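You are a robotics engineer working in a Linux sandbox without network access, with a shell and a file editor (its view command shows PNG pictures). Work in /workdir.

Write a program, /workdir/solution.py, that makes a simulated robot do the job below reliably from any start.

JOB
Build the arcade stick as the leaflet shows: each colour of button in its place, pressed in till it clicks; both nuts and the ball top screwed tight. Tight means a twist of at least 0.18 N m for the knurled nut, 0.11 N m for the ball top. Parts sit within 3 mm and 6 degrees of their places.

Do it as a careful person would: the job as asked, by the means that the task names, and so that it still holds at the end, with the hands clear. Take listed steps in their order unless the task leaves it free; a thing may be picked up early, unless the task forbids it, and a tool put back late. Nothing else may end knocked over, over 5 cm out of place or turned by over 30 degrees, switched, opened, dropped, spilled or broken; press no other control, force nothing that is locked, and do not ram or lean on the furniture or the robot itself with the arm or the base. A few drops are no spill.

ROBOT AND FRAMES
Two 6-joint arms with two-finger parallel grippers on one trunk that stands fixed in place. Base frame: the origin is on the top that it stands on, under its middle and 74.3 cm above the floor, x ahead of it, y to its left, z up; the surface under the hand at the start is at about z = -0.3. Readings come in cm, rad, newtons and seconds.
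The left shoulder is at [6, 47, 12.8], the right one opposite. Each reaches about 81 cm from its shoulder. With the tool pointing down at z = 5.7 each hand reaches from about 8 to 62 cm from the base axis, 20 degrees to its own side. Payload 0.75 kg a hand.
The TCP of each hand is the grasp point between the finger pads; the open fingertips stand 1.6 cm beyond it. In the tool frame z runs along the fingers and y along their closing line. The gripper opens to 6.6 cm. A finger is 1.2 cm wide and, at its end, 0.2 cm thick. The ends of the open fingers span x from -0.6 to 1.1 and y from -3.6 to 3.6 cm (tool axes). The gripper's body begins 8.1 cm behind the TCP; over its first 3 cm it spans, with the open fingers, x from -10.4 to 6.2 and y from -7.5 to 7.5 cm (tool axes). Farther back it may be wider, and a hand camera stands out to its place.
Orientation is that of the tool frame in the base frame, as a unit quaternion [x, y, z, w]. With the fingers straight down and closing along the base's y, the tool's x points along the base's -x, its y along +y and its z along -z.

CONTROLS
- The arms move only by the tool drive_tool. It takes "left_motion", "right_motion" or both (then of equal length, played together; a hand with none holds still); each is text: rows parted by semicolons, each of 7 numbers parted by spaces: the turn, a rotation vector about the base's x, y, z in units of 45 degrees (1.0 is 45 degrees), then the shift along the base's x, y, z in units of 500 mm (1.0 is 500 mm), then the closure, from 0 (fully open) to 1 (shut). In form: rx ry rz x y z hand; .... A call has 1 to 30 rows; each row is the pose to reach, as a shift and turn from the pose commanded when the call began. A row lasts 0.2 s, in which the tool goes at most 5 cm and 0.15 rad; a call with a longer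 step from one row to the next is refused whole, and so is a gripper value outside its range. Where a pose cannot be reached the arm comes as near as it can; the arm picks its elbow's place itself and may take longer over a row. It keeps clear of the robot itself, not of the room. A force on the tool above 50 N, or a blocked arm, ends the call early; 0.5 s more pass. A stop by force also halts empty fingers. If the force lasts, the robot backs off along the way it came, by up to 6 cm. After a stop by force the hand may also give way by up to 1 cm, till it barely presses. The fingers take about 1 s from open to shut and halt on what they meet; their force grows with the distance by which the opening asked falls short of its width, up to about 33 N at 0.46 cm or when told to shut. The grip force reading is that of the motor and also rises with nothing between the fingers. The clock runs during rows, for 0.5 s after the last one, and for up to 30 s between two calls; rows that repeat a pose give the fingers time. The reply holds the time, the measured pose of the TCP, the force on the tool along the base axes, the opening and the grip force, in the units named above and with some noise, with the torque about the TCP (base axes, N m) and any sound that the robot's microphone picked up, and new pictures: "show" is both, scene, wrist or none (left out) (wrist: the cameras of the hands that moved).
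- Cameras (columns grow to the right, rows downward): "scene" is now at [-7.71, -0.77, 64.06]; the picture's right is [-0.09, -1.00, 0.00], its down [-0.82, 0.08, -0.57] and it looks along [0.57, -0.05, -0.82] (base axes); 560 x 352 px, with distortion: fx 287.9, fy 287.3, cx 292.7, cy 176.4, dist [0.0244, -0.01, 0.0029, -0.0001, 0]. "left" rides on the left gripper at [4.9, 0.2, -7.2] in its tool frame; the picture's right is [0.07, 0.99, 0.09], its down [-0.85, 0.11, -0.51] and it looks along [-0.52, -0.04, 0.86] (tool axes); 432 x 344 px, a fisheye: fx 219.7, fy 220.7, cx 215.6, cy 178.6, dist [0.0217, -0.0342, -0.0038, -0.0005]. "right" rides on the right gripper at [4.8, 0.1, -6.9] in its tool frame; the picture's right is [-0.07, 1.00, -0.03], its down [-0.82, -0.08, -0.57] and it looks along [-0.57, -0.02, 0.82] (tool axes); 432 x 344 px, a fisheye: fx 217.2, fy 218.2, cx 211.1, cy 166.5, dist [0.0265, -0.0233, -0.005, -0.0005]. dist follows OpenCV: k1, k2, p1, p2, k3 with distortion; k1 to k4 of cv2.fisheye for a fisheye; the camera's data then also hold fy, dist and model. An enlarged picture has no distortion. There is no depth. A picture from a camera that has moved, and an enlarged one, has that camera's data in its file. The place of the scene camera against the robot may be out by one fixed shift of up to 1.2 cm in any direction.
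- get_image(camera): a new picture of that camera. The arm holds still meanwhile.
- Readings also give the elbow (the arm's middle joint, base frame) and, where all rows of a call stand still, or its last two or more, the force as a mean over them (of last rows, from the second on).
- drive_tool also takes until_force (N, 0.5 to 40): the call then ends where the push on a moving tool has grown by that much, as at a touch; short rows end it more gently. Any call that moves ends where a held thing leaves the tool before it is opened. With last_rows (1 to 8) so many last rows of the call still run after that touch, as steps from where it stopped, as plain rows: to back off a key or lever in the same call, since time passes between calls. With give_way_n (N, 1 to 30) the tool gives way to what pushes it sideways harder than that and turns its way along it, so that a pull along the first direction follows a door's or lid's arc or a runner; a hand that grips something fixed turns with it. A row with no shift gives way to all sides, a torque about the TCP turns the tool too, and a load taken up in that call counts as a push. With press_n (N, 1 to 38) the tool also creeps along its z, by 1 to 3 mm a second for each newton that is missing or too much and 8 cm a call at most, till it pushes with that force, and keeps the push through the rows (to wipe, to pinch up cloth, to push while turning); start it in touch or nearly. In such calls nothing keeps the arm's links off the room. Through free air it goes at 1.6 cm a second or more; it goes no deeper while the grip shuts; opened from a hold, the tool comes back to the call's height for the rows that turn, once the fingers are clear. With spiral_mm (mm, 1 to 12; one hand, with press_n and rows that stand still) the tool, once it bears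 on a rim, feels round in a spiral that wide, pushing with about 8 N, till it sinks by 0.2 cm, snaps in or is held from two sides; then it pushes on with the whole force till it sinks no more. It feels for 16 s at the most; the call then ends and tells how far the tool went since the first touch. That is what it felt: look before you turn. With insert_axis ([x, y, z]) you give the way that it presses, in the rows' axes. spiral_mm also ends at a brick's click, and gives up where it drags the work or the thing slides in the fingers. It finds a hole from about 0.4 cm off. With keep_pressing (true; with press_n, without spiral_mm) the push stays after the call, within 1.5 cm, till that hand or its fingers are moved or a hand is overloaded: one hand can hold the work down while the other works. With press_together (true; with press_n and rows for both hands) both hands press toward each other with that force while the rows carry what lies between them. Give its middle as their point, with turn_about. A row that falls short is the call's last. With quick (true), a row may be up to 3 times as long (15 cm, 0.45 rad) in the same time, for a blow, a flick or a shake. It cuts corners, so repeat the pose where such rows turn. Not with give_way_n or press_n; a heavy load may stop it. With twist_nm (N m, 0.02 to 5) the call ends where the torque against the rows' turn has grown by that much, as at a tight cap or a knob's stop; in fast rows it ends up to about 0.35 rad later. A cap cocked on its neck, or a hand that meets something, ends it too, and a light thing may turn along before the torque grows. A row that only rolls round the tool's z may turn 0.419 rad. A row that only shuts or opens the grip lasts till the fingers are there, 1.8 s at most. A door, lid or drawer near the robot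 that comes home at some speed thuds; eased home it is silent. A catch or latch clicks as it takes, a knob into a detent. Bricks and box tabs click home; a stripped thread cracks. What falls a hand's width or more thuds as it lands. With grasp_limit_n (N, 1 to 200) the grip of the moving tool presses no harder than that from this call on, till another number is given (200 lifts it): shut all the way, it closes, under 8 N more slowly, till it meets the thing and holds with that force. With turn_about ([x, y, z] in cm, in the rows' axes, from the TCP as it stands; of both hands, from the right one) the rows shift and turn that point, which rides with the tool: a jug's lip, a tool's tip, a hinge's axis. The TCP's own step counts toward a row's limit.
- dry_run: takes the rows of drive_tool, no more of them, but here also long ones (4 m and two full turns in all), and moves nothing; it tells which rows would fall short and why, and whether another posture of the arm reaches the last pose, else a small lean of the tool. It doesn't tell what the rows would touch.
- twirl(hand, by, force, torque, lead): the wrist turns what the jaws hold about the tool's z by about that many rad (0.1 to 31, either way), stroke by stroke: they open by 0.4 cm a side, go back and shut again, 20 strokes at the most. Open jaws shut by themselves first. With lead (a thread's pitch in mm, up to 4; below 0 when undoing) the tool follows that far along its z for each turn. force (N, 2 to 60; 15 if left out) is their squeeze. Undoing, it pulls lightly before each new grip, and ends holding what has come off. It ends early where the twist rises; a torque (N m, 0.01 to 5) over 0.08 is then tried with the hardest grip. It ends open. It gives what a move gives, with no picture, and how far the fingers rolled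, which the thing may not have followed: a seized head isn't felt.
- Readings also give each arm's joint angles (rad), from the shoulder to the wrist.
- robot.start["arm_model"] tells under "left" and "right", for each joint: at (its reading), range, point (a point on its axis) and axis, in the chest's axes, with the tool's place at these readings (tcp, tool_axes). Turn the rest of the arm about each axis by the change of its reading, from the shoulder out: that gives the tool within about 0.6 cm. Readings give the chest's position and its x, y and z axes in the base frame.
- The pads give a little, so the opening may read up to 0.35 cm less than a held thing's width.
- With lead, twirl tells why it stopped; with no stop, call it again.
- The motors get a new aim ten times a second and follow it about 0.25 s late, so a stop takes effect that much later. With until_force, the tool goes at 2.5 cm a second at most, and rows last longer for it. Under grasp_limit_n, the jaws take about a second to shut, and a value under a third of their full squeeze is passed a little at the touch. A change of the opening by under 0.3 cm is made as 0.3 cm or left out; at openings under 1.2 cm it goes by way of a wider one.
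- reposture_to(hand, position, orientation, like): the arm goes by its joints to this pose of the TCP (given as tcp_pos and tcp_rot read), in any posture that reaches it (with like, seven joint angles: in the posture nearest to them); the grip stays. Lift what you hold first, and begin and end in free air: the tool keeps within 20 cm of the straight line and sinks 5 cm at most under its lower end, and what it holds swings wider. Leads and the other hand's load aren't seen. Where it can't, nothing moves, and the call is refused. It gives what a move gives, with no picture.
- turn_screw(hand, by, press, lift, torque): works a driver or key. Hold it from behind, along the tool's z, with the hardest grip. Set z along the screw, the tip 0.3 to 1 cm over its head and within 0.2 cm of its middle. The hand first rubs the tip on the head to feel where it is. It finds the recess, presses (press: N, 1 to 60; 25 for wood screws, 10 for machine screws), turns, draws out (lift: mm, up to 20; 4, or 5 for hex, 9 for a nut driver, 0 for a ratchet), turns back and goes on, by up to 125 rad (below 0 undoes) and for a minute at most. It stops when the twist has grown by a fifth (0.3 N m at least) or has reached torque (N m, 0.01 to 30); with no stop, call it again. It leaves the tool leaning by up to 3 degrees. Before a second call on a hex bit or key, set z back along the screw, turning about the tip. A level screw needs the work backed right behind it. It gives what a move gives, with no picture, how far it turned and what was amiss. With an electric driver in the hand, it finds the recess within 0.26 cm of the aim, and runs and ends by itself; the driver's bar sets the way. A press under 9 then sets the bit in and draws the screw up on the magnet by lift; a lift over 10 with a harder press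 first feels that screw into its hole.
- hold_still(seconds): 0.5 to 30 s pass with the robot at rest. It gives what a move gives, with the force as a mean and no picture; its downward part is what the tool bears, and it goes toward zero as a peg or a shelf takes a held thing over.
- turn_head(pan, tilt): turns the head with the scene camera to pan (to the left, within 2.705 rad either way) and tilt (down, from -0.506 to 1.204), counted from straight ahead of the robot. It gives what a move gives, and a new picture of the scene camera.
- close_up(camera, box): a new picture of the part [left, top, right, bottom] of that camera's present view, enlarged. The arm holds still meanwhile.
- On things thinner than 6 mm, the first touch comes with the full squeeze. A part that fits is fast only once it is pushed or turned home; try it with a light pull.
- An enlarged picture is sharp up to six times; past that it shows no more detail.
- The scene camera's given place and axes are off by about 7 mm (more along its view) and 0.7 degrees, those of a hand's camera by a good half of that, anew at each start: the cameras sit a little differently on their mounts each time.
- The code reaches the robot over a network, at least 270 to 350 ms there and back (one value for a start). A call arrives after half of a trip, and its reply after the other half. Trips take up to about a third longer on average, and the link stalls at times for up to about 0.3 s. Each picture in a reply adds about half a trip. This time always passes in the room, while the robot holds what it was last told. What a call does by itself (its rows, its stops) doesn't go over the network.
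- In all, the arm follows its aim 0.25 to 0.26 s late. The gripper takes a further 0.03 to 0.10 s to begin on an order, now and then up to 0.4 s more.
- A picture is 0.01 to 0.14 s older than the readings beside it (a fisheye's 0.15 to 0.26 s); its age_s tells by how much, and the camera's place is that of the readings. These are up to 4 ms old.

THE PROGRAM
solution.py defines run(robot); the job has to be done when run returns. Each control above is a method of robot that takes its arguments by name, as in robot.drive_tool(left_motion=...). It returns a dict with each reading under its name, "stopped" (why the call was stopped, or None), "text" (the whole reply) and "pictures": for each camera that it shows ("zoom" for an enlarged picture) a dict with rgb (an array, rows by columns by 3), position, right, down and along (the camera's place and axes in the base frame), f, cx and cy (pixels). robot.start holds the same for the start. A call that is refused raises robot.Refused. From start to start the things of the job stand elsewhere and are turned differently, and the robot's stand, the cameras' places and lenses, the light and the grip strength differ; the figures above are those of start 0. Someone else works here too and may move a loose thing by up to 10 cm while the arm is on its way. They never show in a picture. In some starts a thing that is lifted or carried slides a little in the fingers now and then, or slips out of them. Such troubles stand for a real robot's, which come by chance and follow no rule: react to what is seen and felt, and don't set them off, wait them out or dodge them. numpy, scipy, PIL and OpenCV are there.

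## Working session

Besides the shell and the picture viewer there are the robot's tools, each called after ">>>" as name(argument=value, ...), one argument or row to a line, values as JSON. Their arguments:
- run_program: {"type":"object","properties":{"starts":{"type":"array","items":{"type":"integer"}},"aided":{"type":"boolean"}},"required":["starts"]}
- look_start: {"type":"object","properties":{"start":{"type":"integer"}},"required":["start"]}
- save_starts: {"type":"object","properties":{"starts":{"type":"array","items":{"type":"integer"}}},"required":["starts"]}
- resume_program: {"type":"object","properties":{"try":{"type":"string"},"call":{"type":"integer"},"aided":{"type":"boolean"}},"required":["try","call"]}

Start 0 reads:
time_s: 0.0
left_tcp_pos: [35.1, 5.2, 22.8]
left_tcp_rot: [0.001, 1.0, 0.006, -0.004]
left_ft_force: [-1.2, 0.1, -0.5]
left_moment: [-0.01, 0.03, -0.02]
left_gripper_width: 6.6
left_grip_force: 0.0
left_joint angles: [0.963, 0.648, 0.0, 0.597, 0.0, 1.913, 0.96]
left_elbow: [18.98, 28.3, 33.21]
right_tcp_pos: [38.13, -32.53, 23.03]
right_tcp_rot: [-0.001, 1.0, -0.002, -0.005]
right_ft_force: [0.6, 0.4, 0.3]
right_moment: [0.01, -0.02, 0.0]
right_gripper_width: 6.6
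right_grip_force: 0.1
right_joint angles: [0.422, -0.017, 0.0, 1.585, 0.002, 1.587, 0.421]
right_elbow: [10.99, -44.8, 42.89]
chest position: [0.02, 0.01, 12.81]
chest axes: [[1.0, 0.0002, 0.0], [-0.0002, 1.0, 0.0], [0.0, 0.0, 1.0]]
head pan, tilt: [-0.093, 0.967]
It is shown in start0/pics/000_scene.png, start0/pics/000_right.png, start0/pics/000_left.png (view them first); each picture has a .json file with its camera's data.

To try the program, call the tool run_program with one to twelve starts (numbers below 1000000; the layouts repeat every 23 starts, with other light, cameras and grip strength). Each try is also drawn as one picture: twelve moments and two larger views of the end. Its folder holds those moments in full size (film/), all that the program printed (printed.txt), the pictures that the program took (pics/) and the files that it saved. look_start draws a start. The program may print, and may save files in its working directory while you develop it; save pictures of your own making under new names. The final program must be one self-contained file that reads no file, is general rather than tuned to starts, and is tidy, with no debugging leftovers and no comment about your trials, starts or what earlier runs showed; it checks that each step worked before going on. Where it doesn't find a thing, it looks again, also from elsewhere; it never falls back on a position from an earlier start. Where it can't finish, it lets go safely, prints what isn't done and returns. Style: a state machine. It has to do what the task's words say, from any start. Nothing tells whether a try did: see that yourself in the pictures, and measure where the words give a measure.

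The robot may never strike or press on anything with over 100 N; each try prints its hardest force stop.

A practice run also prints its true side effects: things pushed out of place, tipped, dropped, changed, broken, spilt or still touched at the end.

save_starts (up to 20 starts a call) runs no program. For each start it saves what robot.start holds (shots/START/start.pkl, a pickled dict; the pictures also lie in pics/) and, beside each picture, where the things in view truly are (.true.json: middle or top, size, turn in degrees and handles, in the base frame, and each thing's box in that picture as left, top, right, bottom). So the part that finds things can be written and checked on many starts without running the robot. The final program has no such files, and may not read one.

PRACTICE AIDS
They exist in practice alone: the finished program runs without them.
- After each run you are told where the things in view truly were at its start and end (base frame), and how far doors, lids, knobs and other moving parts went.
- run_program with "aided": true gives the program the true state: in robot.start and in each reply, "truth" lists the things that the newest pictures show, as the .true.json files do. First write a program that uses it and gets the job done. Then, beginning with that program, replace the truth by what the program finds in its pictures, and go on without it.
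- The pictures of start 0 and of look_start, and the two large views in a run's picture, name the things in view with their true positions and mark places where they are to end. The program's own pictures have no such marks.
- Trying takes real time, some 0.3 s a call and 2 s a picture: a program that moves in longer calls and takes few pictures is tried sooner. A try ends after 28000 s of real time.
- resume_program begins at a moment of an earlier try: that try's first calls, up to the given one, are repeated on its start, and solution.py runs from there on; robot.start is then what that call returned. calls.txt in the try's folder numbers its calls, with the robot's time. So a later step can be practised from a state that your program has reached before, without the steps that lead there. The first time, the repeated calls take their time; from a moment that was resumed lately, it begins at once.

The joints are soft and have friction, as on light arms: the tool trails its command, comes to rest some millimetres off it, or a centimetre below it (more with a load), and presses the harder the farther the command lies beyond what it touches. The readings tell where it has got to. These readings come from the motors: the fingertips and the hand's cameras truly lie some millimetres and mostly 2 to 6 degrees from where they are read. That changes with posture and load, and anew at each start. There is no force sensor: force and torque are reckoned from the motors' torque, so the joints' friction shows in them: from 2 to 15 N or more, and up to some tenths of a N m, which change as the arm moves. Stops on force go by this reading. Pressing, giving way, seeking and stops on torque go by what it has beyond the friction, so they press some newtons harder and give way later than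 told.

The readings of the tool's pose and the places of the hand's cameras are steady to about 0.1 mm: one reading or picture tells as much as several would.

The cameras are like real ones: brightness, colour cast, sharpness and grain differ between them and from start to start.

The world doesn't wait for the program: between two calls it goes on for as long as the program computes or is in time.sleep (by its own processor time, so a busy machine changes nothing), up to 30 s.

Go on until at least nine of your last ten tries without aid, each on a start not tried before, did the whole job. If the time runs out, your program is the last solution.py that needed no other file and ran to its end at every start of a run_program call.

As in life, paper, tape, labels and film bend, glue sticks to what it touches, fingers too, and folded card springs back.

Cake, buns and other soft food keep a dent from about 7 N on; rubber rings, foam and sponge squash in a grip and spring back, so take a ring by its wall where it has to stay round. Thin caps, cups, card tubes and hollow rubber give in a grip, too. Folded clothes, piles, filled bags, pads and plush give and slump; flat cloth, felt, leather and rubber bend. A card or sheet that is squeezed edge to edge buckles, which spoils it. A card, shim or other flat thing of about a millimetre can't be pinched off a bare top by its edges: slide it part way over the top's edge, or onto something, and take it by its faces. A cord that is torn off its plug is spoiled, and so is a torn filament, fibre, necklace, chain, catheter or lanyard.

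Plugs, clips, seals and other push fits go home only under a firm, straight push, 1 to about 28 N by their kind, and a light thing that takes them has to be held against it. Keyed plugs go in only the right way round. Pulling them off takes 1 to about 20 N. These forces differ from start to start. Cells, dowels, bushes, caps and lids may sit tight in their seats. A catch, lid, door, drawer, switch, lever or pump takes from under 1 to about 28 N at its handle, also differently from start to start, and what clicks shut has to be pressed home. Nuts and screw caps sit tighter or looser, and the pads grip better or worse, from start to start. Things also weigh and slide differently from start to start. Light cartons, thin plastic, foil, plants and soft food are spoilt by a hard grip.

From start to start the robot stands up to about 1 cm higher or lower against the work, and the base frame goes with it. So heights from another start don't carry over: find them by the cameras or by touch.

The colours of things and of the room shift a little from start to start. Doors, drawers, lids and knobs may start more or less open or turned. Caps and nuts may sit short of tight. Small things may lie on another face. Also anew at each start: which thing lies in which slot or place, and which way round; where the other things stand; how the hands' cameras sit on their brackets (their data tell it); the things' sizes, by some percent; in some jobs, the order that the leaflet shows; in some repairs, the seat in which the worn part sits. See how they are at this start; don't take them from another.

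```bash
cd /workdir; ls -laR . | head -50; for f in start0/pics/*.json; do echo $f; cat $f; echo; done; nproc; free -g; python3 -c "import cv2, numpy, scipy; print(cv2.__version__, numpy.__version__, scipy.__version__)"
```

```text
.:
total 16
drwxr-xr-x  4 agent agent 4096 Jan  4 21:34 .
drwxr-xr-x 22 root  root  4096 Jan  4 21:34 ..
drwxr-xr-x  2 agent agent 4096 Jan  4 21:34 pics
drwxr-xr-x  3 agent agent 4096 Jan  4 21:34 start0

./pics:
total 8
drwxr-xr-x 2 agent agent 4096 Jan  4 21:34 .
drwxr-xr-x 4 agent agent 4096 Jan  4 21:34 ..

./start0:
total 12
drwxr-xr-x 3 agent agent 4096 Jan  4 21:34 .
drwxr-xr-x 4 agent agent 4096 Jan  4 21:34 ..
drwxr-xr-x 2 agent agent 4096 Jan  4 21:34 pics

./start0/pics:
total 784
drwxr-xr-x 2 agent agent   4096 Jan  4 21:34 .
drwxr-xr-x 3 agent agent   4096 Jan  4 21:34 ..
-rw-r--r-- 1 agent agent    273 Jan  1  1970 000_left.json
-rw-r--r-- 1 agent agent 260176 Jan  1  1970 000_left.png
-rw-r--r-- 1 agent agent    272 Jan  1  1970 000_right.json
-rw-r--r-- 1 agent agent 223039 Jan  1  1970 000_right.png
-rw-r--r-- 1 agent agent    273 Jan  1  1970 000_scene.json
-rw-r--r-- 1 agent agent 294243 Jan  1  1970 000_scene.png
start0/pics/000_left.json
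{"position": [30.29, 5.44, 30.03], "right": [-0.0728, 0.9943, -0.0782], "down": [0.8581, 0.1024, 0.5031], "along": [0.5083, -0.0305, -0.8606], "f": 219.7, "cx": 215.6, "cy": 178.6, "fy": 220.7, "dist": [0.0217, -0.0342, -0.0038, -0.0005], "model": "fisheye", "age_s": 0.18}
start0/pics/000_right.json
{"position": [33.29, -32.43, 30.0], "right": [0.0707, 0.9972, 0.0246], "down": [0.8213, -0.0722, 0.5659], "along": [0.5661, -0.0198, -0.824], "f": 217.2, "cx": 211.1, "cy": 166.5, "fy": 218.2, "dist": [0.0265, -0.0233, -0.005, -0.0005], "model": "fisheye", "age_s": 0.165}
start0/pics/000_scene.json
{"position": [-7.71, -0.77, 64.06], "right": [-0.0929, -0.9957, 0.0], "down": [-0.8191, 0.0764, -0.5685], "along": [0.5661, -0.0528, -0.8227], "f": 287.9, "cx": 292.7, "cy": 176.4, "fy": 287.3, "dist": [0.0244, -0.01, 0.0029, -0.0001, 0], "model": "radial", "age_s": 0.051}
2
               total        used        free      shared  buff/cache   available
Mem:               3           0           3           0           0           3
Swap:              0           0           0
4.12.0 2.3.5 1.16.1
```

View /workdir/start0/pics/000_scene.png

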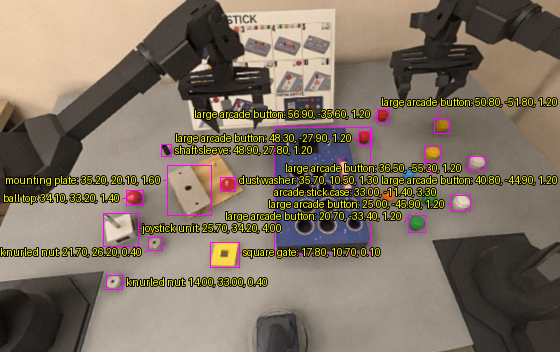

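View /workdir/start0/pics/000_right.png

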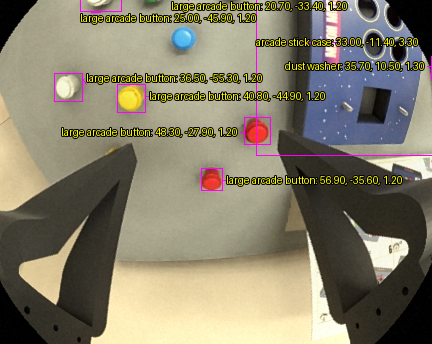

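View /workdir/start0/pics/000_left.png

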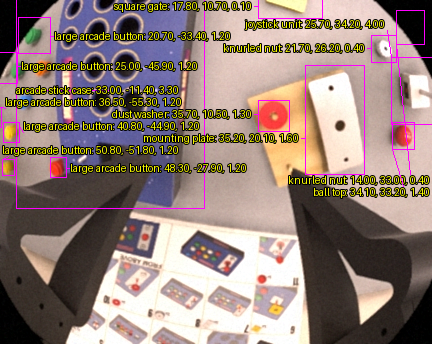

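>>> save_starts(
  starts=[0,1,2,3,4,5,6,7,8,9,10,11,12,13,14,15,16,17,18,19],
)

```text
shots/0: start.pkl, pics/000_scene.true.json, pics/000_right.true.json, pics/000_left.true.json
shots/1: start.pkl, pics/000_scene.true.json, pics/000_right.true.json, pics/000_left.true.json
shots/2: start.pkl, pics/000_scene.true.json, pics/000_right.true.json, pics/000_left.true.json
shots/3: start.pkl, pics/000_scene.true.json, pics/000_right.true.json, pics/000_left.true.json
shots/4: start.pkl, pics/000_scene.true.json, pics/000_right.true.json, pics/000_left.true.json
shots/5: start.pkl, pics/000_scene.true.json, pics/000_right.true.json, pics/000_left.true.json
shots/6: start.pkl, pics/000_scene.true.json, pics/000_right.true.json, pics/000_left.true.json
shots/7: start.pkl, pics/000_scene.true.json, pics/000_right.true.json, pics/000_left.true.json
shots/8: start.pkl, pics/000_scene.true.json, pics/000_right.true.json, pics/000_left.true.json
shots/9: start.pkl, pics/000_scene.true.json, pics/000_right.true.json, pics/000_left.true.json
shots/10: start.pkl, pics/000_scene.true.json, pics/000_right.true.json, pics/000_left.true.json
shots/11: start.pkl, pics/000_scene.true.json, pics/000_right.true.json, pics/000_left.true.json
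shots/12: start.pkl, pics/000_scene.true.json, pics/000_right.true.json, pics/000_left.true.json
shots/13: start.pkl, pics/000_scene.true.json, pics/000_right.true.json, pics/000_left.true.json
shots/14: start.pkl, pics/000_scene.true.json, pics/000_right.true.json, pics/000_left.true.json
shots/15: start.pkl, pics/000_scene.true.json, pics/000_right.true.json, pics/000_left.true.json
shots/16: start.pkl, pics/000_scene.true.json, pics/000_right.true.json, pics/000_left.true.json
shots/17: start.pkl, pics/000_scene.true.json, pics/000_right.true.json, pics/000_left.true.json
shots/18: start.pkl, pics/000_scene.true.json, pics/000_right.true.json, pics/000_left.true.json
shots/19: start.pkl, pics/000_scene.true.json, pics/000_right.true.json, pics/000_left.true.json
```

>>> look_start(
  start=1,
)

```text
time_s: 0.0
left_tcp_pos: [39.65, 46.95, 26.58]
left_tcp_rot: [0.003, 1.0, 0.001, -0.006]
left_ft_force: [0.0, 0.7, 0.7]
left_moment: [-0.01, 0.02, 0.0]
left_gripper_width: 6.59
left_grip_force: 0.0
left_joint angles: [0.003, -0.063, 0.0, 1.518, -0.002, 1.698, -0.002]
left_elbow: [10.09, 46.99, 43.13]
right_tcp_pos: [36.28, -42.94, 27.12]
right_tcp_rot: [0.0, 1.0, -0.002, -0.005]
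right_ft_force: [-1.0, 1.1, -0.6]
right_moment: [-0.03, 0.0, 0.02]
right_gripper_width: 6.59
right_grip_force: 0.1
right_joint angles: [0.134, -0.162, 0.0, 1.609, -0.002, 1.707, 0.134]
right_elbow: [6.99, -46.91, 43.4]
chest position: [-0.0, 0.01, 12.78]
chest axes: [[1.0, 0.0, 0.0], [0.0, 1.0, 0.0], [0.0, 0.0, 1.0]]
head pan, tilt: [-0.225, 1.162]
pictures: runs/002_start1/pics/000_scene.png, runs/002_start1/pics/000_right.png, runs/002_start1/pics/000_left.png
```

```bash
cd /workdir; ls -R shots/0 runs; cat shots/0/pics/000_scene.true.json; echo; python3 -c "
import pickle
s=pickle.load(open('shots/0/start.pkl','rb'))
for k,v in s.items():
    if k=='pictures':
        for c,p in v.items(): print(c,{a:(b if a!='rgb' else b.shape) for a,b in p.items()})
    else: print(k,':',v)
"
```

```text
runs:
002_start1

runs/002_start1:
pics

runs/002_start1/pics:
000_left.json
000_left.png
000_right.json
000_right.png
000_scene.json
000_scene.png

shots/0:
pics
start.pkl

shots/0/pics:
000_left.json
000_left.png
000_left.true.json
000_right.json
000_right.png
000_right.true.json
000_scene.json
000_scene.png
000_scene.true.json
{"time_s": 0.0, "things": [{"name": "arcade stick case", "centre": [33.0, -11.4, 3.3], "size": [33.4, 19.8, 7.3], "yaw": 178.0, "tilt": 0, "foot_top_z": [-0.3, 7.0], "box": [274, 127, 370, 255]}, {"name": "joystick unit", "centre": [25.7, 34.2, 4.0], "size": [5.3, 5.3, 8.7], "yaw": -159.0, "tilt": 0, "foot_top_z": [-0.3, 8.3], "box": [103, 213, 138, 246]}, {"name": "square gate", "centre": [17.8, 10.7, 0.1], "size": [5.2, 5.2, 0.8], "yaw": -98.0, "tilt": 0, "foot_top_z": [-0.3, 0.5], "box": [210, 242, 239, 267]}, {"name": "mounting plate", "centre": [35.2, 20.1, 1.6], "size": [6.1, 14.0, 0.5], "yaw": -62.0, "tilt": 0, "foot_top_z": [1.3, 1.9], "box": [167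, 165, 211, 215]}, {"name": "dust washer", "centre": [35.7, 10.5, 1.3], "size": [4.0, 3.8, 0.3], "yaw": -62.0, "tilt": 0, "foot_top_z": [1.1, 1.4], "box": [220, 177, 235, 191]}, {"name": "shaft sleeve", "centre": [48.9, 27.8, 1.2], "size": [1.6, 1.5, 3.1], "yaw": 97.0, "tilt": 0, "foot_top_z": [-0.3, 2.8], "box": [161, 144, 171, 156]}, {"name": "knurled nut", "centre": [14.0, 33.0, 0.4], "size": [2.6, 2.5, 1.5], "yaw": 166.0, "tilt": 0, "foot_top_z": [-0.3, 1.1], "box": [106, 275, 122, 289]}, {"name": "knurled nut", "centre": [21.7, 26.2, 0.4], "size": [2.6, 2.5, 1.5], "yaw": 93.0, "tilt": 0, "foot_top_z": [-0.3, 1.1], "box": [148, 237, 162, 250]}, {"name": "ball top", "centre": [34.1, 33.2, 1.4], "size": [3.6, 3.4, 3.4], "yaw": -11.0, "tilt": 0, "foot_top_z": [-0.3, 3.1], "box": [126, 190, 143, 205]}, {"name": "large arcade button", "centre": [20.7, -33.4, 1.2], "size": [3.6, 3.6, 3.1], "yaw": -169.0, "tilt": 0, "foot_top_z": [-0.3, 2.8], "box": [408, 215, 425, 232]}, {"name": "large arcade button", "centre": [50.8, -51.8, 1.2], "size": [3.6, 3.6, 3.1], "yaw": -83.0, "tilt": 0, "foot_top_z": [-0.3, 2.8], "box": [434, 119, 449, 133]}, {"name": "large arcade button", "centre": [56.9, -35.6, 1.2], "size": [3.6, 3.6, 3.1], "yaw": -115.0, "tilt": 0, "foot_top_z": [-0.3, 2.8], "box": [377, 109, 389, 122]}, {"name": "large arcade button", "centre": [25.0, -45.9, 1.2], "size": [3.6, 3.6, 3.1], "yaw": 73.0, "tilt": 0, "foot_top_z": [-0.3, 2.8], "box": [451, 195, 470, 211]}, {"name": "large arcade button", "centre": [48.3, -27.9, 1.2], "size": [3.6, 3.6, 3.1], "yaw": -122.0, "tilt": 0, "foot_top_z": [-0.3, 2.8], "box": [358, 131, 371, 145]}, {"name": "large arcade button", "centre": [36.5, -55.3, 1.2], "size": [3.6, 3.6, 3.1], "yaw": 50.0, "tilt": 0, "foot_top_z": [-0.3, 2.8], "box":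 [468, 156, 485, 170]}, {"name": "large arcade button", "centre": [40.8, -44.9, 1.2], "size": [3.6, 3.6, 3.1], "yaw": -11.0, "tilt": 0, "foot_top_z": [-0.3, 2.8], "box": [424, 146, 440, 161]}]}
stopped : None
text : time_s: 0.0
left_tcp_pos: [35.1, 5.2, 22.8]
left_tcp_rot: [0.001, 1.0, 0.006, -0.004]
left_ft_force: [-1.2, 0.1, -0.5]
left_moment: [-0.01, 0.03, -0.02]
left_gripper_width: 6.6
left_grip_force: 0.0
left_joint angles: [0.963, 0.648, 0.0, 0.597, 0.0, 1.913, 0.96]
left_elbow: [18.98, 28.3, 33.21]
right_tcp_pos: [38.13, -32.53, 23.03]
right_tcp_rot: [-0.001, 1.0, -0.002, -0.005]
right_ft_force: [0.6, 0.4, 0.3]
right_moment: [0.01, -0.02, 0.0]
right_gripper_width: 6.6
right_grip_force: 0.1
right_joint angles: [0.422, -0.017, 0.0, 1.585, 0.002, 1.587, 0.421]
right_elbow: [10.99, -44.8, 42.89]
chest position: [0.02, 0.01, 12.81]
chest axes: [[1.0, 0.0002, 0.0], [-0.0002, 1.0, 0.0], [0.0, 0.0, 1.0]]
head pan, tilt: [-0.093, 0.967]
time_s : 0.0
left_tcp_pos : [35.1, 5.2, 22.8]
left_tcp_rot : [0.001, 1.0, 0.006, -0.004]
left_ft_force : [-1.2, 0.1, -0.5]
left_moment : [-0.01, 0.03, -0.02]
left_gripper_width : 6.6
left_grip_force : 0.0
left_joint angles : [0.963, 0.648, 0.0, 0.597, 0.0, 1.913, 0.96]
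left_elbow : [18.98, 28.3, 33.21]
right_tcp_pos : [38.13, -32.53, 23.03]
right_tcp_rot : [-0.001, 1.0, -0.002, -0.005]
right_ft_force : [0.6, 0.4, 0.3]
right_moment : [0.01, -0.02, 0.0]
right_gripper_width : 6.6
right_grip_force : 0.1
right_joint angles : [0.422, -0.017, 0.0, 1.585, 0.002, 1.587, 0.421]
right_elbow : [10.99, -44.8, 42.89]
chest position : [0.02, 0.01, 12.81]
chest axes : [[1.0, 0.0002, 0.0], [-0.0002, 1.0, 0.0], [0.0, 0.0, 1.0]]
head pan, tilt : [-0.093, 0.967]
scene {'position': array([-7.71, -0.77, 64.06]), 'right': array([-0.0929, -0.9957,  0.    ]), 'down': array([-0.8191,  0.0764, -0.5685]), 'along': array([ 0.5661, -0.0528, -0.8227]), 'f': 287.9, 'cx': 292.7, 'cy': 176.4, 'fy': 287.3, 'dist': array([ 0.0244, -0.01  ,  0.0029, -0.0001,  0.    ]), 'model': 'radial', 'age_s': 0.051, 'rgb': (352, 560, 3)}
right {'position': array([ 33.29, -32.43,  30.  ]), 'right': array([0.0707, 0.9972, 0.0246]), 'down': array([ 0.8213, -0.0722,  0.5659]), 'along': array([ 0.5661, -0.0198, -0.824 ]), 'f': 217.2, 'cx': 211.1, 'cy': 166.5, 'fy': 218.2, 'dist': array([ 0.0265, -0.0233, -0.005 , -0.0005]), 'model': 'fisheye', 'age_s': 0.165, 'rgb': (344, 432, 3)}
left {'position': array([30.29,  5.44, 30.03]), 'right': array([-0.0728,  0.9943, -0.0782]), 'down': array([0.8581, 0.1024, 0.5031]), 'along': array([ 0.5083, -0.0305, -0.8606]), 'f': 219.7, 'cx': 215.6, 'cy': 178.6, 'fy': 220.7, 'dist': array([ 0.0217, -0.0342, -0.0038, -0.0005]), 'model': 'fisheye', 'age_s': 0.18, 'rgb': (344, 432, 3)}
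arm_model : {'left': {'at': [0.96325, 0.64682, 0.00017, 0.59743, 0.0, 1.91288, 0.96045], 'range': [[-3.05433, 3.05433], [-1.81514, 1.22173], [0.0, 0.0], [0.03491, 3.10669], [-3.05433, 3.05433], [-1.8326, 2.19911], [-3.05433, 3.05433]], 'point': [[6.0, 47.0, -4.8], [6.0, 47.0, 0.0], [6.0, 47.0, 0.0], [19.04, 28.25, 20.35], [29.85, 12.7, 26.77], [35.26, 4.93, 29.98], [35.16, 5.06, 19.5]], 'axis': [[0.0, 0.0, -1.0], [0.821, 0.5709, 0.0], [0.0, 0.0, 0.0], [0.821, 0.5709, 0.0], [-0.5408, 0.7776, -0.3207], [0.821, 0.5709, 0.0], [0.0089, -0.0129, 0.9999]], 'slides': [False, False, False, False, False, False, False], 'tcp': [35.09, 5.18, 10.0], 'tool_axes': [[-1.0, 0.0018, 0.0081], [0.0019, 0.9999, 0.0129], [-0.0081, 0.0129, -0.9999]]}, 'right': {'at': [0.42202, -0.0171, 0.0, 1.58441, 0.00209, 1.58616, 0.41993], 'range': [[-3.05433, 3.05433], [-1.81514, 1.22173], [0.0, 0.0], [0.03491, 3.10669], [-3.05433, 3.05433], [-1.8326, 2.19911], [-3.05433, 3.05433]], 'point': [[6.0, -47.0, -4.8], [6.0, -47.0, 0.0], [6.0, -47.0, 0.0], [10.97, -44.77, 30.1], [29.21, -36.58, 30.17], [38.33, -32.48, 30.21], [38.21, -32.51, 19.73]], 'axis': [[0.0, 0.0, 1.0], [-0.4096, 0.9123, 0.0], [0.0, 0.0, 0.0], [-0.4096, 0.9123, 0.0], [0.9123, 0.4096, 0.0035], [-0.4096, 0.9123, 0.0021], [-0.0116, -0.0029, -0.9999]], 'slides': [False, False, False, False, False, False, False], 'tcp': [38.11, -32.54, 10.23], 'tool_axes': [[-0.9999, -0.0013, 0.0108], [-0.0013, 1.0, -0.0029], [-0.0108, -0.0029, -0.9999]]}}
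```

View /workdir/runs/002_start1/pics/000_scene.png

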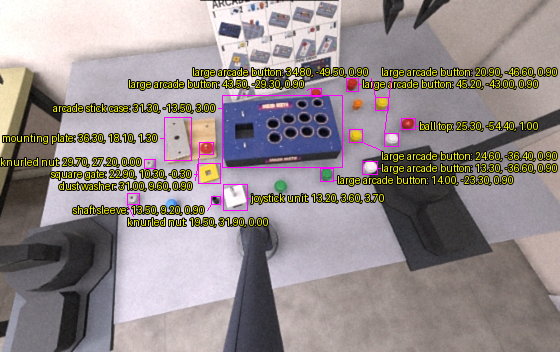

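```bash
cd /workdir; cat > solution.py <<'EOF'
import numpy as np, json
from PIL import Image
def run(robot):
    print(json.dumps(robot.start.get("truth"), default=str))
    print([m for m in dir(robot) if not m.startswith('_')])
    r = robot.turn_head(pan=-0.2, tilt=0.75)
    print(r["text"])
    Image.fromarray(r["pictures"]["scene"]["rgb"]).save("s0.png")
    print(json.dumps(r.get("truth"), default=str))
    r = robot.close_up(camera="scene", box=[195, 100, 365, 240])
    print(r["text"]); print(r.keys())
    z = r["pictures"]["zoom"]; print({k:(v if k!='rgb' else v.shape) for k,v in z.items()})
    Image.fromarray(z["rgb"]).save("z0.png")
    i=1
    for y in (105,145,185):
        for x in (205,270):
            r = robot.close_up(camera="scene", box=[x, y, x+80, y+50])
            z = r["pictures"]["zoom"]; print({k:(v if k!='rgb' else v.shape) for k,v in z.items()})
            Image.fromarray(z["rgb"]).save("z%d.png"%i); i+=1
EOF
python3 -c "
from PIL import Image
import pickle, numpy as np
ims=[pickle.load(open(f'shots/{i}/start.pkl','rb'))['pictures']['scene']['rgb'] for i in range(20)]
for k in range(2):
    rows=[np.hstack(ims[k*9+j*3:k*9+j*3+3]) for j in range(3)]
    Image.fromarray(np.vstack(rows)).save(f'pics/m{k}.png')
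"
```

```text
(no output)
```

>>> run_program(
  starts=[1],
  aided=true,
)

```text
start 1: the program ran to its end; ended at 7 s after 8 calls; force stops 0; side effects: none; picture: runs/003_start1/film.png
truly, at the start (base frame, cm): arcade stick case middle [31.3, -13.5, 3.0], turned -98.0 degrees; joystick unit middle [13.2, 3.6, 3.7], turned -176.0 degrees; square gate middle [22.9, 10.3, -0.3], turned 6.0 degrees; mounting plate middle [36.3, 18.1, 1.3], turned -85.0 degrees; dust washer middle [31.0, 9.6, 0.9], turned -98.0 degrees; shaft sleeve middle [13.5, 9.2, 0.9], turned 171.0 degrees; knurled nut middle [19.5, 31.9, 0.0], turned -145.0 degrees; knurled nut middle [29.7, 27.2, 0.0], turned 168.0 degrees; ball top middle [25.3, -54.4, 1.0], turned 136.0 degrees; large arcade button middle [14.0, -23.3, 0.9], turned -19.0 degrees; large arcade button middle [24.6, -36.4, 0.9], turned -28.0 degrees; large arcade button middle [45.2, -43.0, 0.9], turned -130.0 degrees; large arcade button middle [13.3, -36.6, 0.9], turned 176.0 degrees; large arcade button middle [43.5, -29.3, 0.9], turned 13.0 degrees; large arcade button middle [20.9, -46.6, 0.9], turned 137.0 degrees; large arcade button middle [34.8, -49.5, 0.9], turned -76.0 degrees
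truly, at the end (base frame, cm): arcade stick case middle [31.3, -13.5, 3.0], turned -98.0 degrees; joystick unit middle [13.2, 3.6, 3.7], turned -176.0 degrees; square gate middle [22.9, 10.3, -0.3], turned 6.0 degrees; mounting plate middle [36.3, 18.1, 1.3], turned -85.0 degrees; dust washer middle [31.0, 9.6, 0.9], turned -98.0 degrees; shaft sleeve middle [13.5, 9.2, 0.9], turned 171.0 degrees; knurled nut middle [19.5, 31.9, 0.0], turned -145.0 degrees; knurled nut middle [29.7, 27.2, 0.0], turned 168.0 degrees; ball top middle [25.3, -54.4, 1.0], turned 136.0 degrees; large arcade button middle [14.0, -23.3, 0.9], turned -19.0 degrees; large arcade button middle [24.6, -36.4, 0.9], turned -28.0 degrees; large arcade button middle [45.2, -43.0, 0.9], turned -130.0 degrees; large arcade button middle [13.3, -36.6, 0.9], turned 176.0 degrees; large arcade button middle [43.5, -29.3, 0.9], turned 13.0 degrees; large arcade button middle [20.9, -46.6, 0.9], turned 137.0 degrees; large arcade button middle [34.8, -49.5, 0.9], turned -76.0 degrees
ot_top_z": [-0.7, 2.5]}, {"name": "large arcade button", "centre": [13.3, -36.6, 0.9], "size": [3.6, 3.6, 3.2], "yaw": 176.0, "tilt": 0, "foot_top_z": [-0.7, 2.5]}, {"name": "large arcade button", "centre": [43.5, -29.3, 0.9], "size": [3.6, 3.6, 3.2], "yaw": 13.0, "tilt": 0, "foot_top_z": [-0.7, 2.5]}, {"name": "large arcade button", "centre": [20.9, -46.6, 0.9], "size": [3.6, 3.6, 3.2], "yaw": 137.0, "tilt": 0, "foot_top_z": [-0.7, 2.5]}, {"name": "large arcade button", "centre": [34.8, -49.5, 0.9], "size": [3.6, 3.6, 3.2], "yaw": -76.0, "tilt": 0, "foot_top_z": [-0.7, 2.5]}]
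2.50 times; it has an f, cx and cy of its own
dict_keys(['stopped', 'text', '2.50 times; it has an f, cx and cy of its own', 'truth', 'pictures'])
{'position': array([-6.43, -1.96, 66.02]), 'right': array([-0.1999, -0.9798,  0.    ]), 'down': array([-0.6679,  0.1362, -0.7317]), 'along': array([ 0.7169, -0.1462, -0.6816]), 'f': 570.1, 'cx': 258.1, 'cy': 198.3, 'age_s': 0.121, 'rgb': (350, 560, 3)}
{'position': array([-6.43, -1.96, 66.02]), 'right': array([-0.1999, -0.9798,  0.    ]), 'down': array([-0.6679,  0.1362, -0.7317]), 'along': array([ 0.7169, -0.1462, -0.6816]), 'f': 1598.4, 'cx': 463.3, 'cy': 521.2, 'age_s': 0.126, 'rgb': (350, 560, 3)}
{'position': array([-6.43, -1.96, 66.02]), 'right': array([-0.1999, -0.9798,  0.    ]), 'down': array([-0.6679,  0.1362, -0.7317]), 'along': array([ 0.7169, -0.1462, -0.6816]), 'f': 1598.4, 'cx': 8.8, 'cy': 521.2, 'age_s': 0.108, 'rgb': (350, 560, 3)}
{'position': array([-6.43, -1.96, 66.02]), 'right': array([-0.1999, -0.9798,  0.    ]), 'down': array([-0.6679,  0.1362, -0.7317]), 'along': array([ 0.7169, -0.1462, -0.6816]), 'f': 1595.8, 'cx': 462.8, 'cy': 241.3, 'age_s': 0.121, 'rgb': (350, 560, 3)}
{'position': array([-6.43, -1.96, 66.02]), 'right': array([-0.1999, -0.9798,  0.    ]), 'down': array([-0.6679,  0.1362, -0.7317]), 'along': array([ 0.7169, -0.1462, -0.6816]), 'f': 1595.8, 'cx': 9.0, 'cy': 241.3, 'age_s': 0.116, 'rgb': (350, 560, 3)}
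{'position': array([-6.43, -1.96, 66.02]), 'right': array([-0.1999, -0.9798,  0.    ]), 'down': array([-0.6679,  0.1362, -0.7317]), 'along': array([ 0.7169, -0.1462, -0.6816]), 'f': 1595.8, 'cx': 462.8, 'cy': -38.9, 'age_s': 0.101, 'rgb': (350, 560, 3)}
{'position': array([-6.43, -1.96, 66.02]), 'right': array([-0.1999, -0.9798,  0.    ]), 'down': array([-0.6679,  0.1362, -0.7317]), 'along': array([ 0.7169, -0.1462, -0.6816]), 'f': 1593.3, 'cx': 9.4, 'cy': -38.8, 'age_s': 0.1, 'rgb': (350, 560, 3)}
```

View /workdir/pics/m0.png

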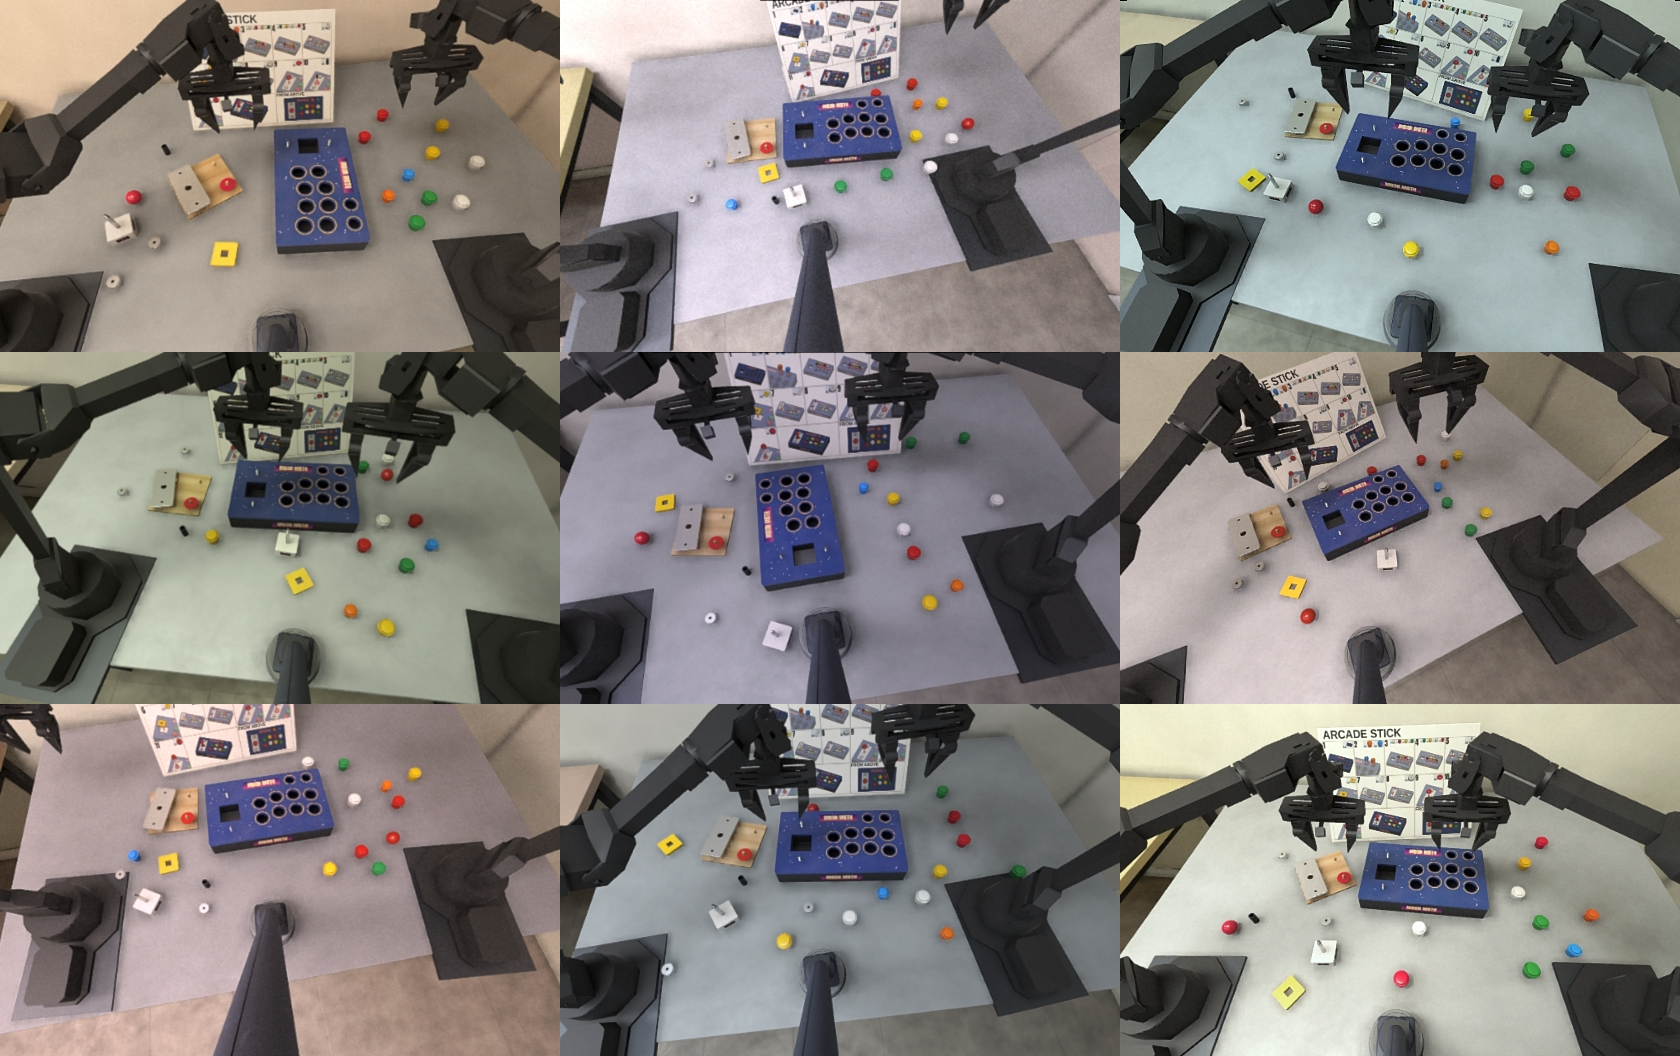

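View /workdir/pics/m1.png

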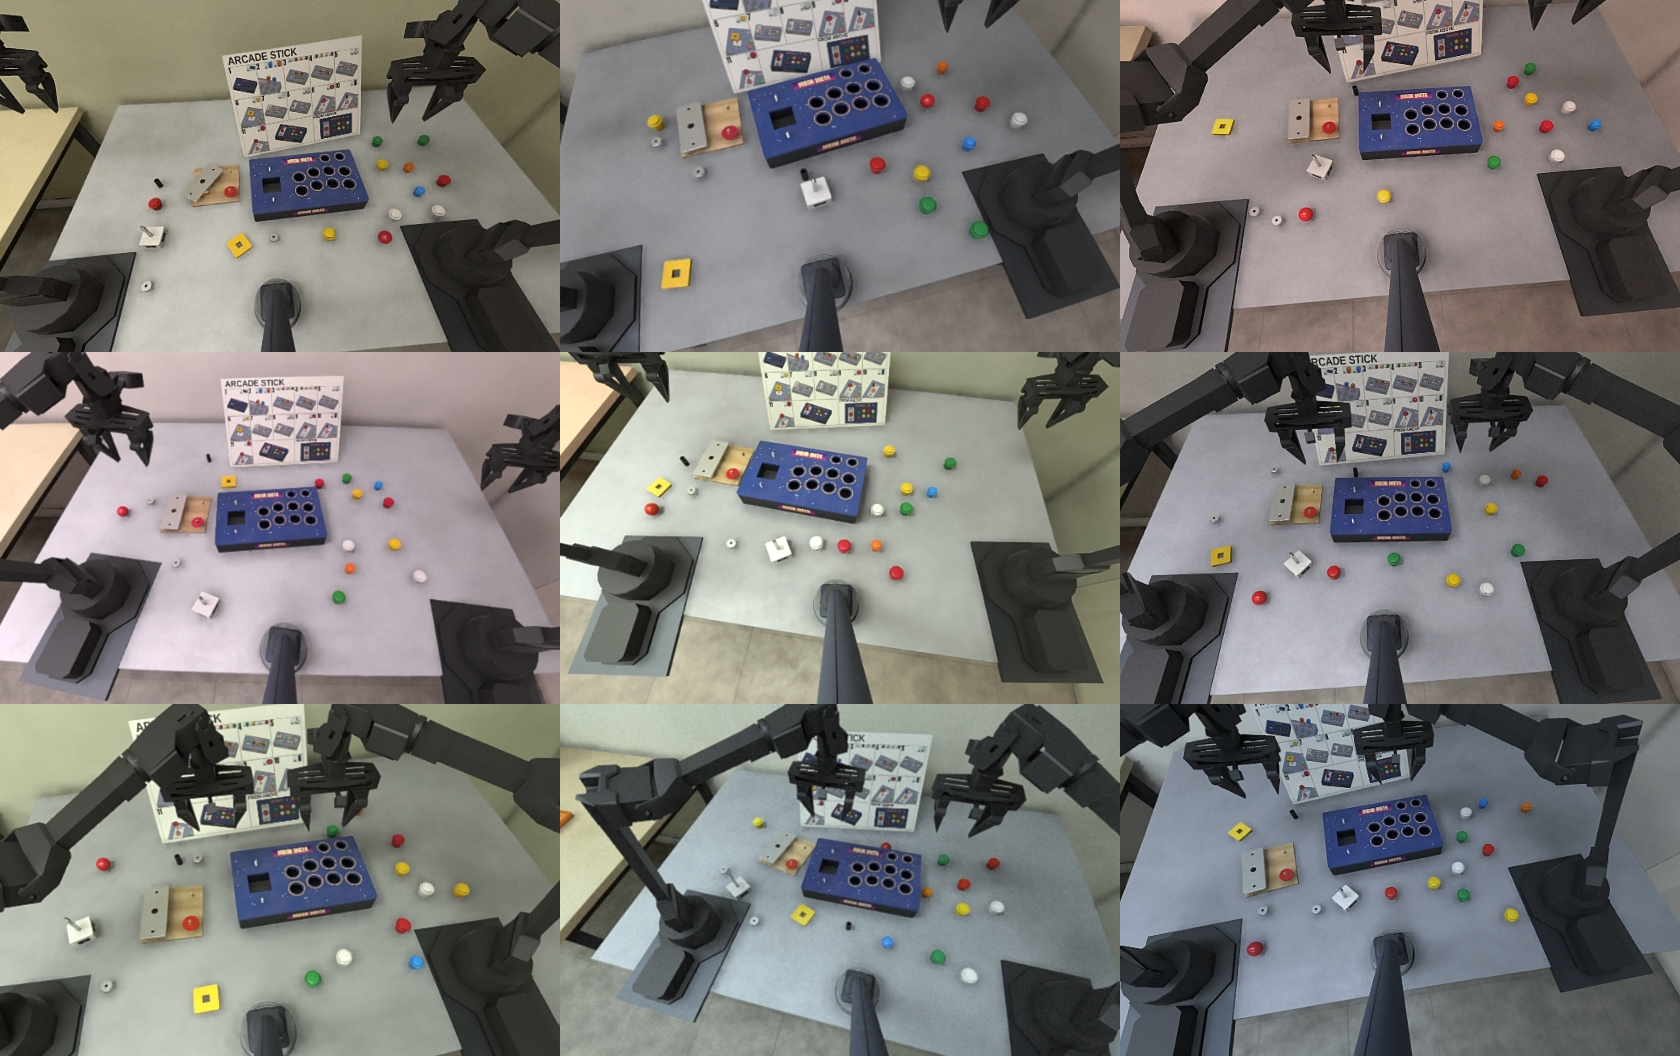

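```bash
cd /workdir; ls -R runs/003_start1 | head -60; head -c 3000 runs/003_start1/printed.txt; cat runs/003_start1/calls.txt
```

```text
runs/003_start1:
calls.txt
film
film.png
pics
printed.txt
s0.png
solution.py
z0.png
z1.png
z2.png
z3.png
z4.png
z5.png
z6.png

runs/003_start1/film:
00_0s.png
01_0s.png
02_0s.png
03_1s.png
04_1s.png
05_1s.png
06_1s.png
07_1s.png
08_1s.png
09_7s.png
10_7s.png
11_7s.png

runs/003_start1/pics:
000_left.json
000_left.png
000_right.json
000_right.png
000_scene.json
000_scene.png
001_scene.json
001_scene.png
002_zoom.json
002_zoom.png
003_zoom.json
003_zoom.png
004_zoom.json
004_zoom.png
005_zoom.json
005_zoom.png
006_zoom.json
006_zoom.png
007_zoom.json
007_zoom.png
008_zoom.json
008_zoom.png
[{"name": "arcade stick case", "centre": [31.3, -13.5, 3.0], "size": [34.2, 20.3, 7.5], "yaw": -98.0, "tilt": 0, "foot_top_z": [-0.7, 6.8]}, {"name": "joystick unit", "centre": [13.2, 3.6, 3.7], "size": [5.4, 5.4, 8.9], "yaw": -176.0, "tilt": 0, "foot_top_z": [-0.7, 8.2]}, {"name": "square gate", "centre": [22.9, 10.3, -0.3], "size": [5.3, 5.3, 0.9], "yaw": 6.0, "tilt": 0, "foot_top_z": [-0.7, 0.1]}, {"name": "mounting plate", "centre": [36.3, 18.1, 1.3], "size": [6.2, 14.3, 0.5], "yaw": -85.0, "tilt": 0, "foot_top_z": [1.0, 1.5]}, {"name": "dust washer", "centre": [31.0, 9.6, 0.9], "size": [4.1, 3.9, 0.3], "yaw": -98.0, "tilt": 0, "foot_top_z": [0.8, 1.1]}, {"name": "shaft sleeve", "centre": [13.5, 9.2, 0.9], "size": [1.6, 1.5, 3.2], "yaw": 171.0, "tilt": 0, "foot_top_z": [-0.7, 2.5]}, {"name": "knurled nut", "centre": [19.5, 31.9, 0.0], "size": [2.7, 2.5, 1.5], "yaw": -145.0, "tilt": 0, "foot_top_z": [-0.7, 0.8]}, {"name": "knurled nut", "centre": [29.7, 27.2, 0.0], "size": [2.7, 2.5, 1.5], "yaw": 168.0, "tilt": 0, "foot_top_z": [-0.7, 0.8]}, {"name":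 "ball top", "centre": [25.3, -54.4, 1.0], "size": [3.7, 3.5, 3.5], "yaw": 136.0, "tilt": 0, "foot_top_z": [-0.7, 2.8]}, {"name": "large arcade button", "centre": [14.0, -23.3, 0.9], "size": [3.6, 3.6, 3.2], "yaw": -19.0, "tilt": 0, "foot_top_z": [-0.7, 2.5]}, {"name": "large arcade button", "centre": [24.6, -36.4, 0.9], "size": [3.6, 3.6, 3.2], "yaw": -28.0, "tilt": 0, "foot_top_z": [-0.7, 2.5]}, {"name": "large arcade button", "centre": [45.2, -43.0, 0.9], "size": [3.6, 3.6, 3.2], "yaw": -130.0, "tilt": 0, "foot_top_z": [-0.7, 2.5]}, {"name": "large arcade button", "centre": [13.3, -36.6, 0.9], "size": [3.6, 3.6, 3.2], "yaw": 176.0, "tilt": 0, "foot_top_z": [-0.7, 2.5]}, {"name": "large arcade button", "centre": [43.5, -29.3, 0.9], "size": [3.6, 3.6, 3.2], "yaw": 13.0, "tilt": 0, "foot_top_z": [-0.7, 2.5]}, {"name": "large arcade button", "centre": [20.9, -46.6, 0.9], "size": [3.6, 3.6, 3.2], "yaw": 137.0, "tilt": 0, "foot_top_z": [-0.7, 2.5]}, {"name": "large arcade button", "centre": [34.8, -49.5, 0.9], "size": [3.6, 3.6, 3.2], "yaw": -76.0, "tilt": 0, "foot_top_z": [-0.7, 2.5]}]
['Refused', 'start']
time_s: 1.5
left_tcp_pos: [39.65, 46.91, 26.58]
left_tcp_rot: [0.003, 1.0, 0.0, -0.006]
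left_ft_force: [1.1, -0.5, -0.3]
left_moment: [0.06, 0.09, 0.03]
left_gripper_width: 6.59
left_grip_force: 0.0
left_joint angles: [0.003, -0.063, 0.0, 1.518, 0.0, 1.698, -0.002]
left_elbow: [10.09, 46.99, 43.13]
right_tcp_pos: [36.28, -42.94, 27.13]
right_tcp_rot: [0.0, 1.0, -0.002, -0.005]
right_ft_force: [0.0, 0.4, -0.3]
right_moment: [-0.11, 0.18, -0.05]
right_gripper_width: 6.59
right_grip_force: 0.1
right_joint angles: [0.134, -0.162, 0.0, 1.609, -0.002, 1.707, 0.134]
right_elbow: [6.99, -46.91, 43.4]
chest position: [-0.0, 0.01, 12.78]
chest axes: [[1.0, 0.0, 0.0], [0.0, 1.0, 0.0], [0.0, 0.0, 1.0]]
head pan, tilt: [-0.201, 0.75]
[{"name": "arcade stick case", "centre": [31.3, -13.5, 3.0], "size": [34.2, 201 1.5 s turn_head
2 2.1 s close_up
3 2.8 s close_up
4 3.5 s close_up
5 4.3 s close_up
6 4.9 s close_up
7 5.6 s close_up
8 6.2 s close_up
```

```bash
cd /workdir/runs/003_start1; python3 -c "
from PIL import Image
import numpy as np
z=[np.array(Image.open(f'z{i}.png')) for i in range(7)]
s=np.array(Image.open('s0.png'))[:350]
Image.fromarray(np.vstack([np.hstack([s,z[0]]),np.hstack(z[1:3]),np.hstack(z[3:5])])).save('/workdir/pics/a.png')
"
```

```text
(no output)
```

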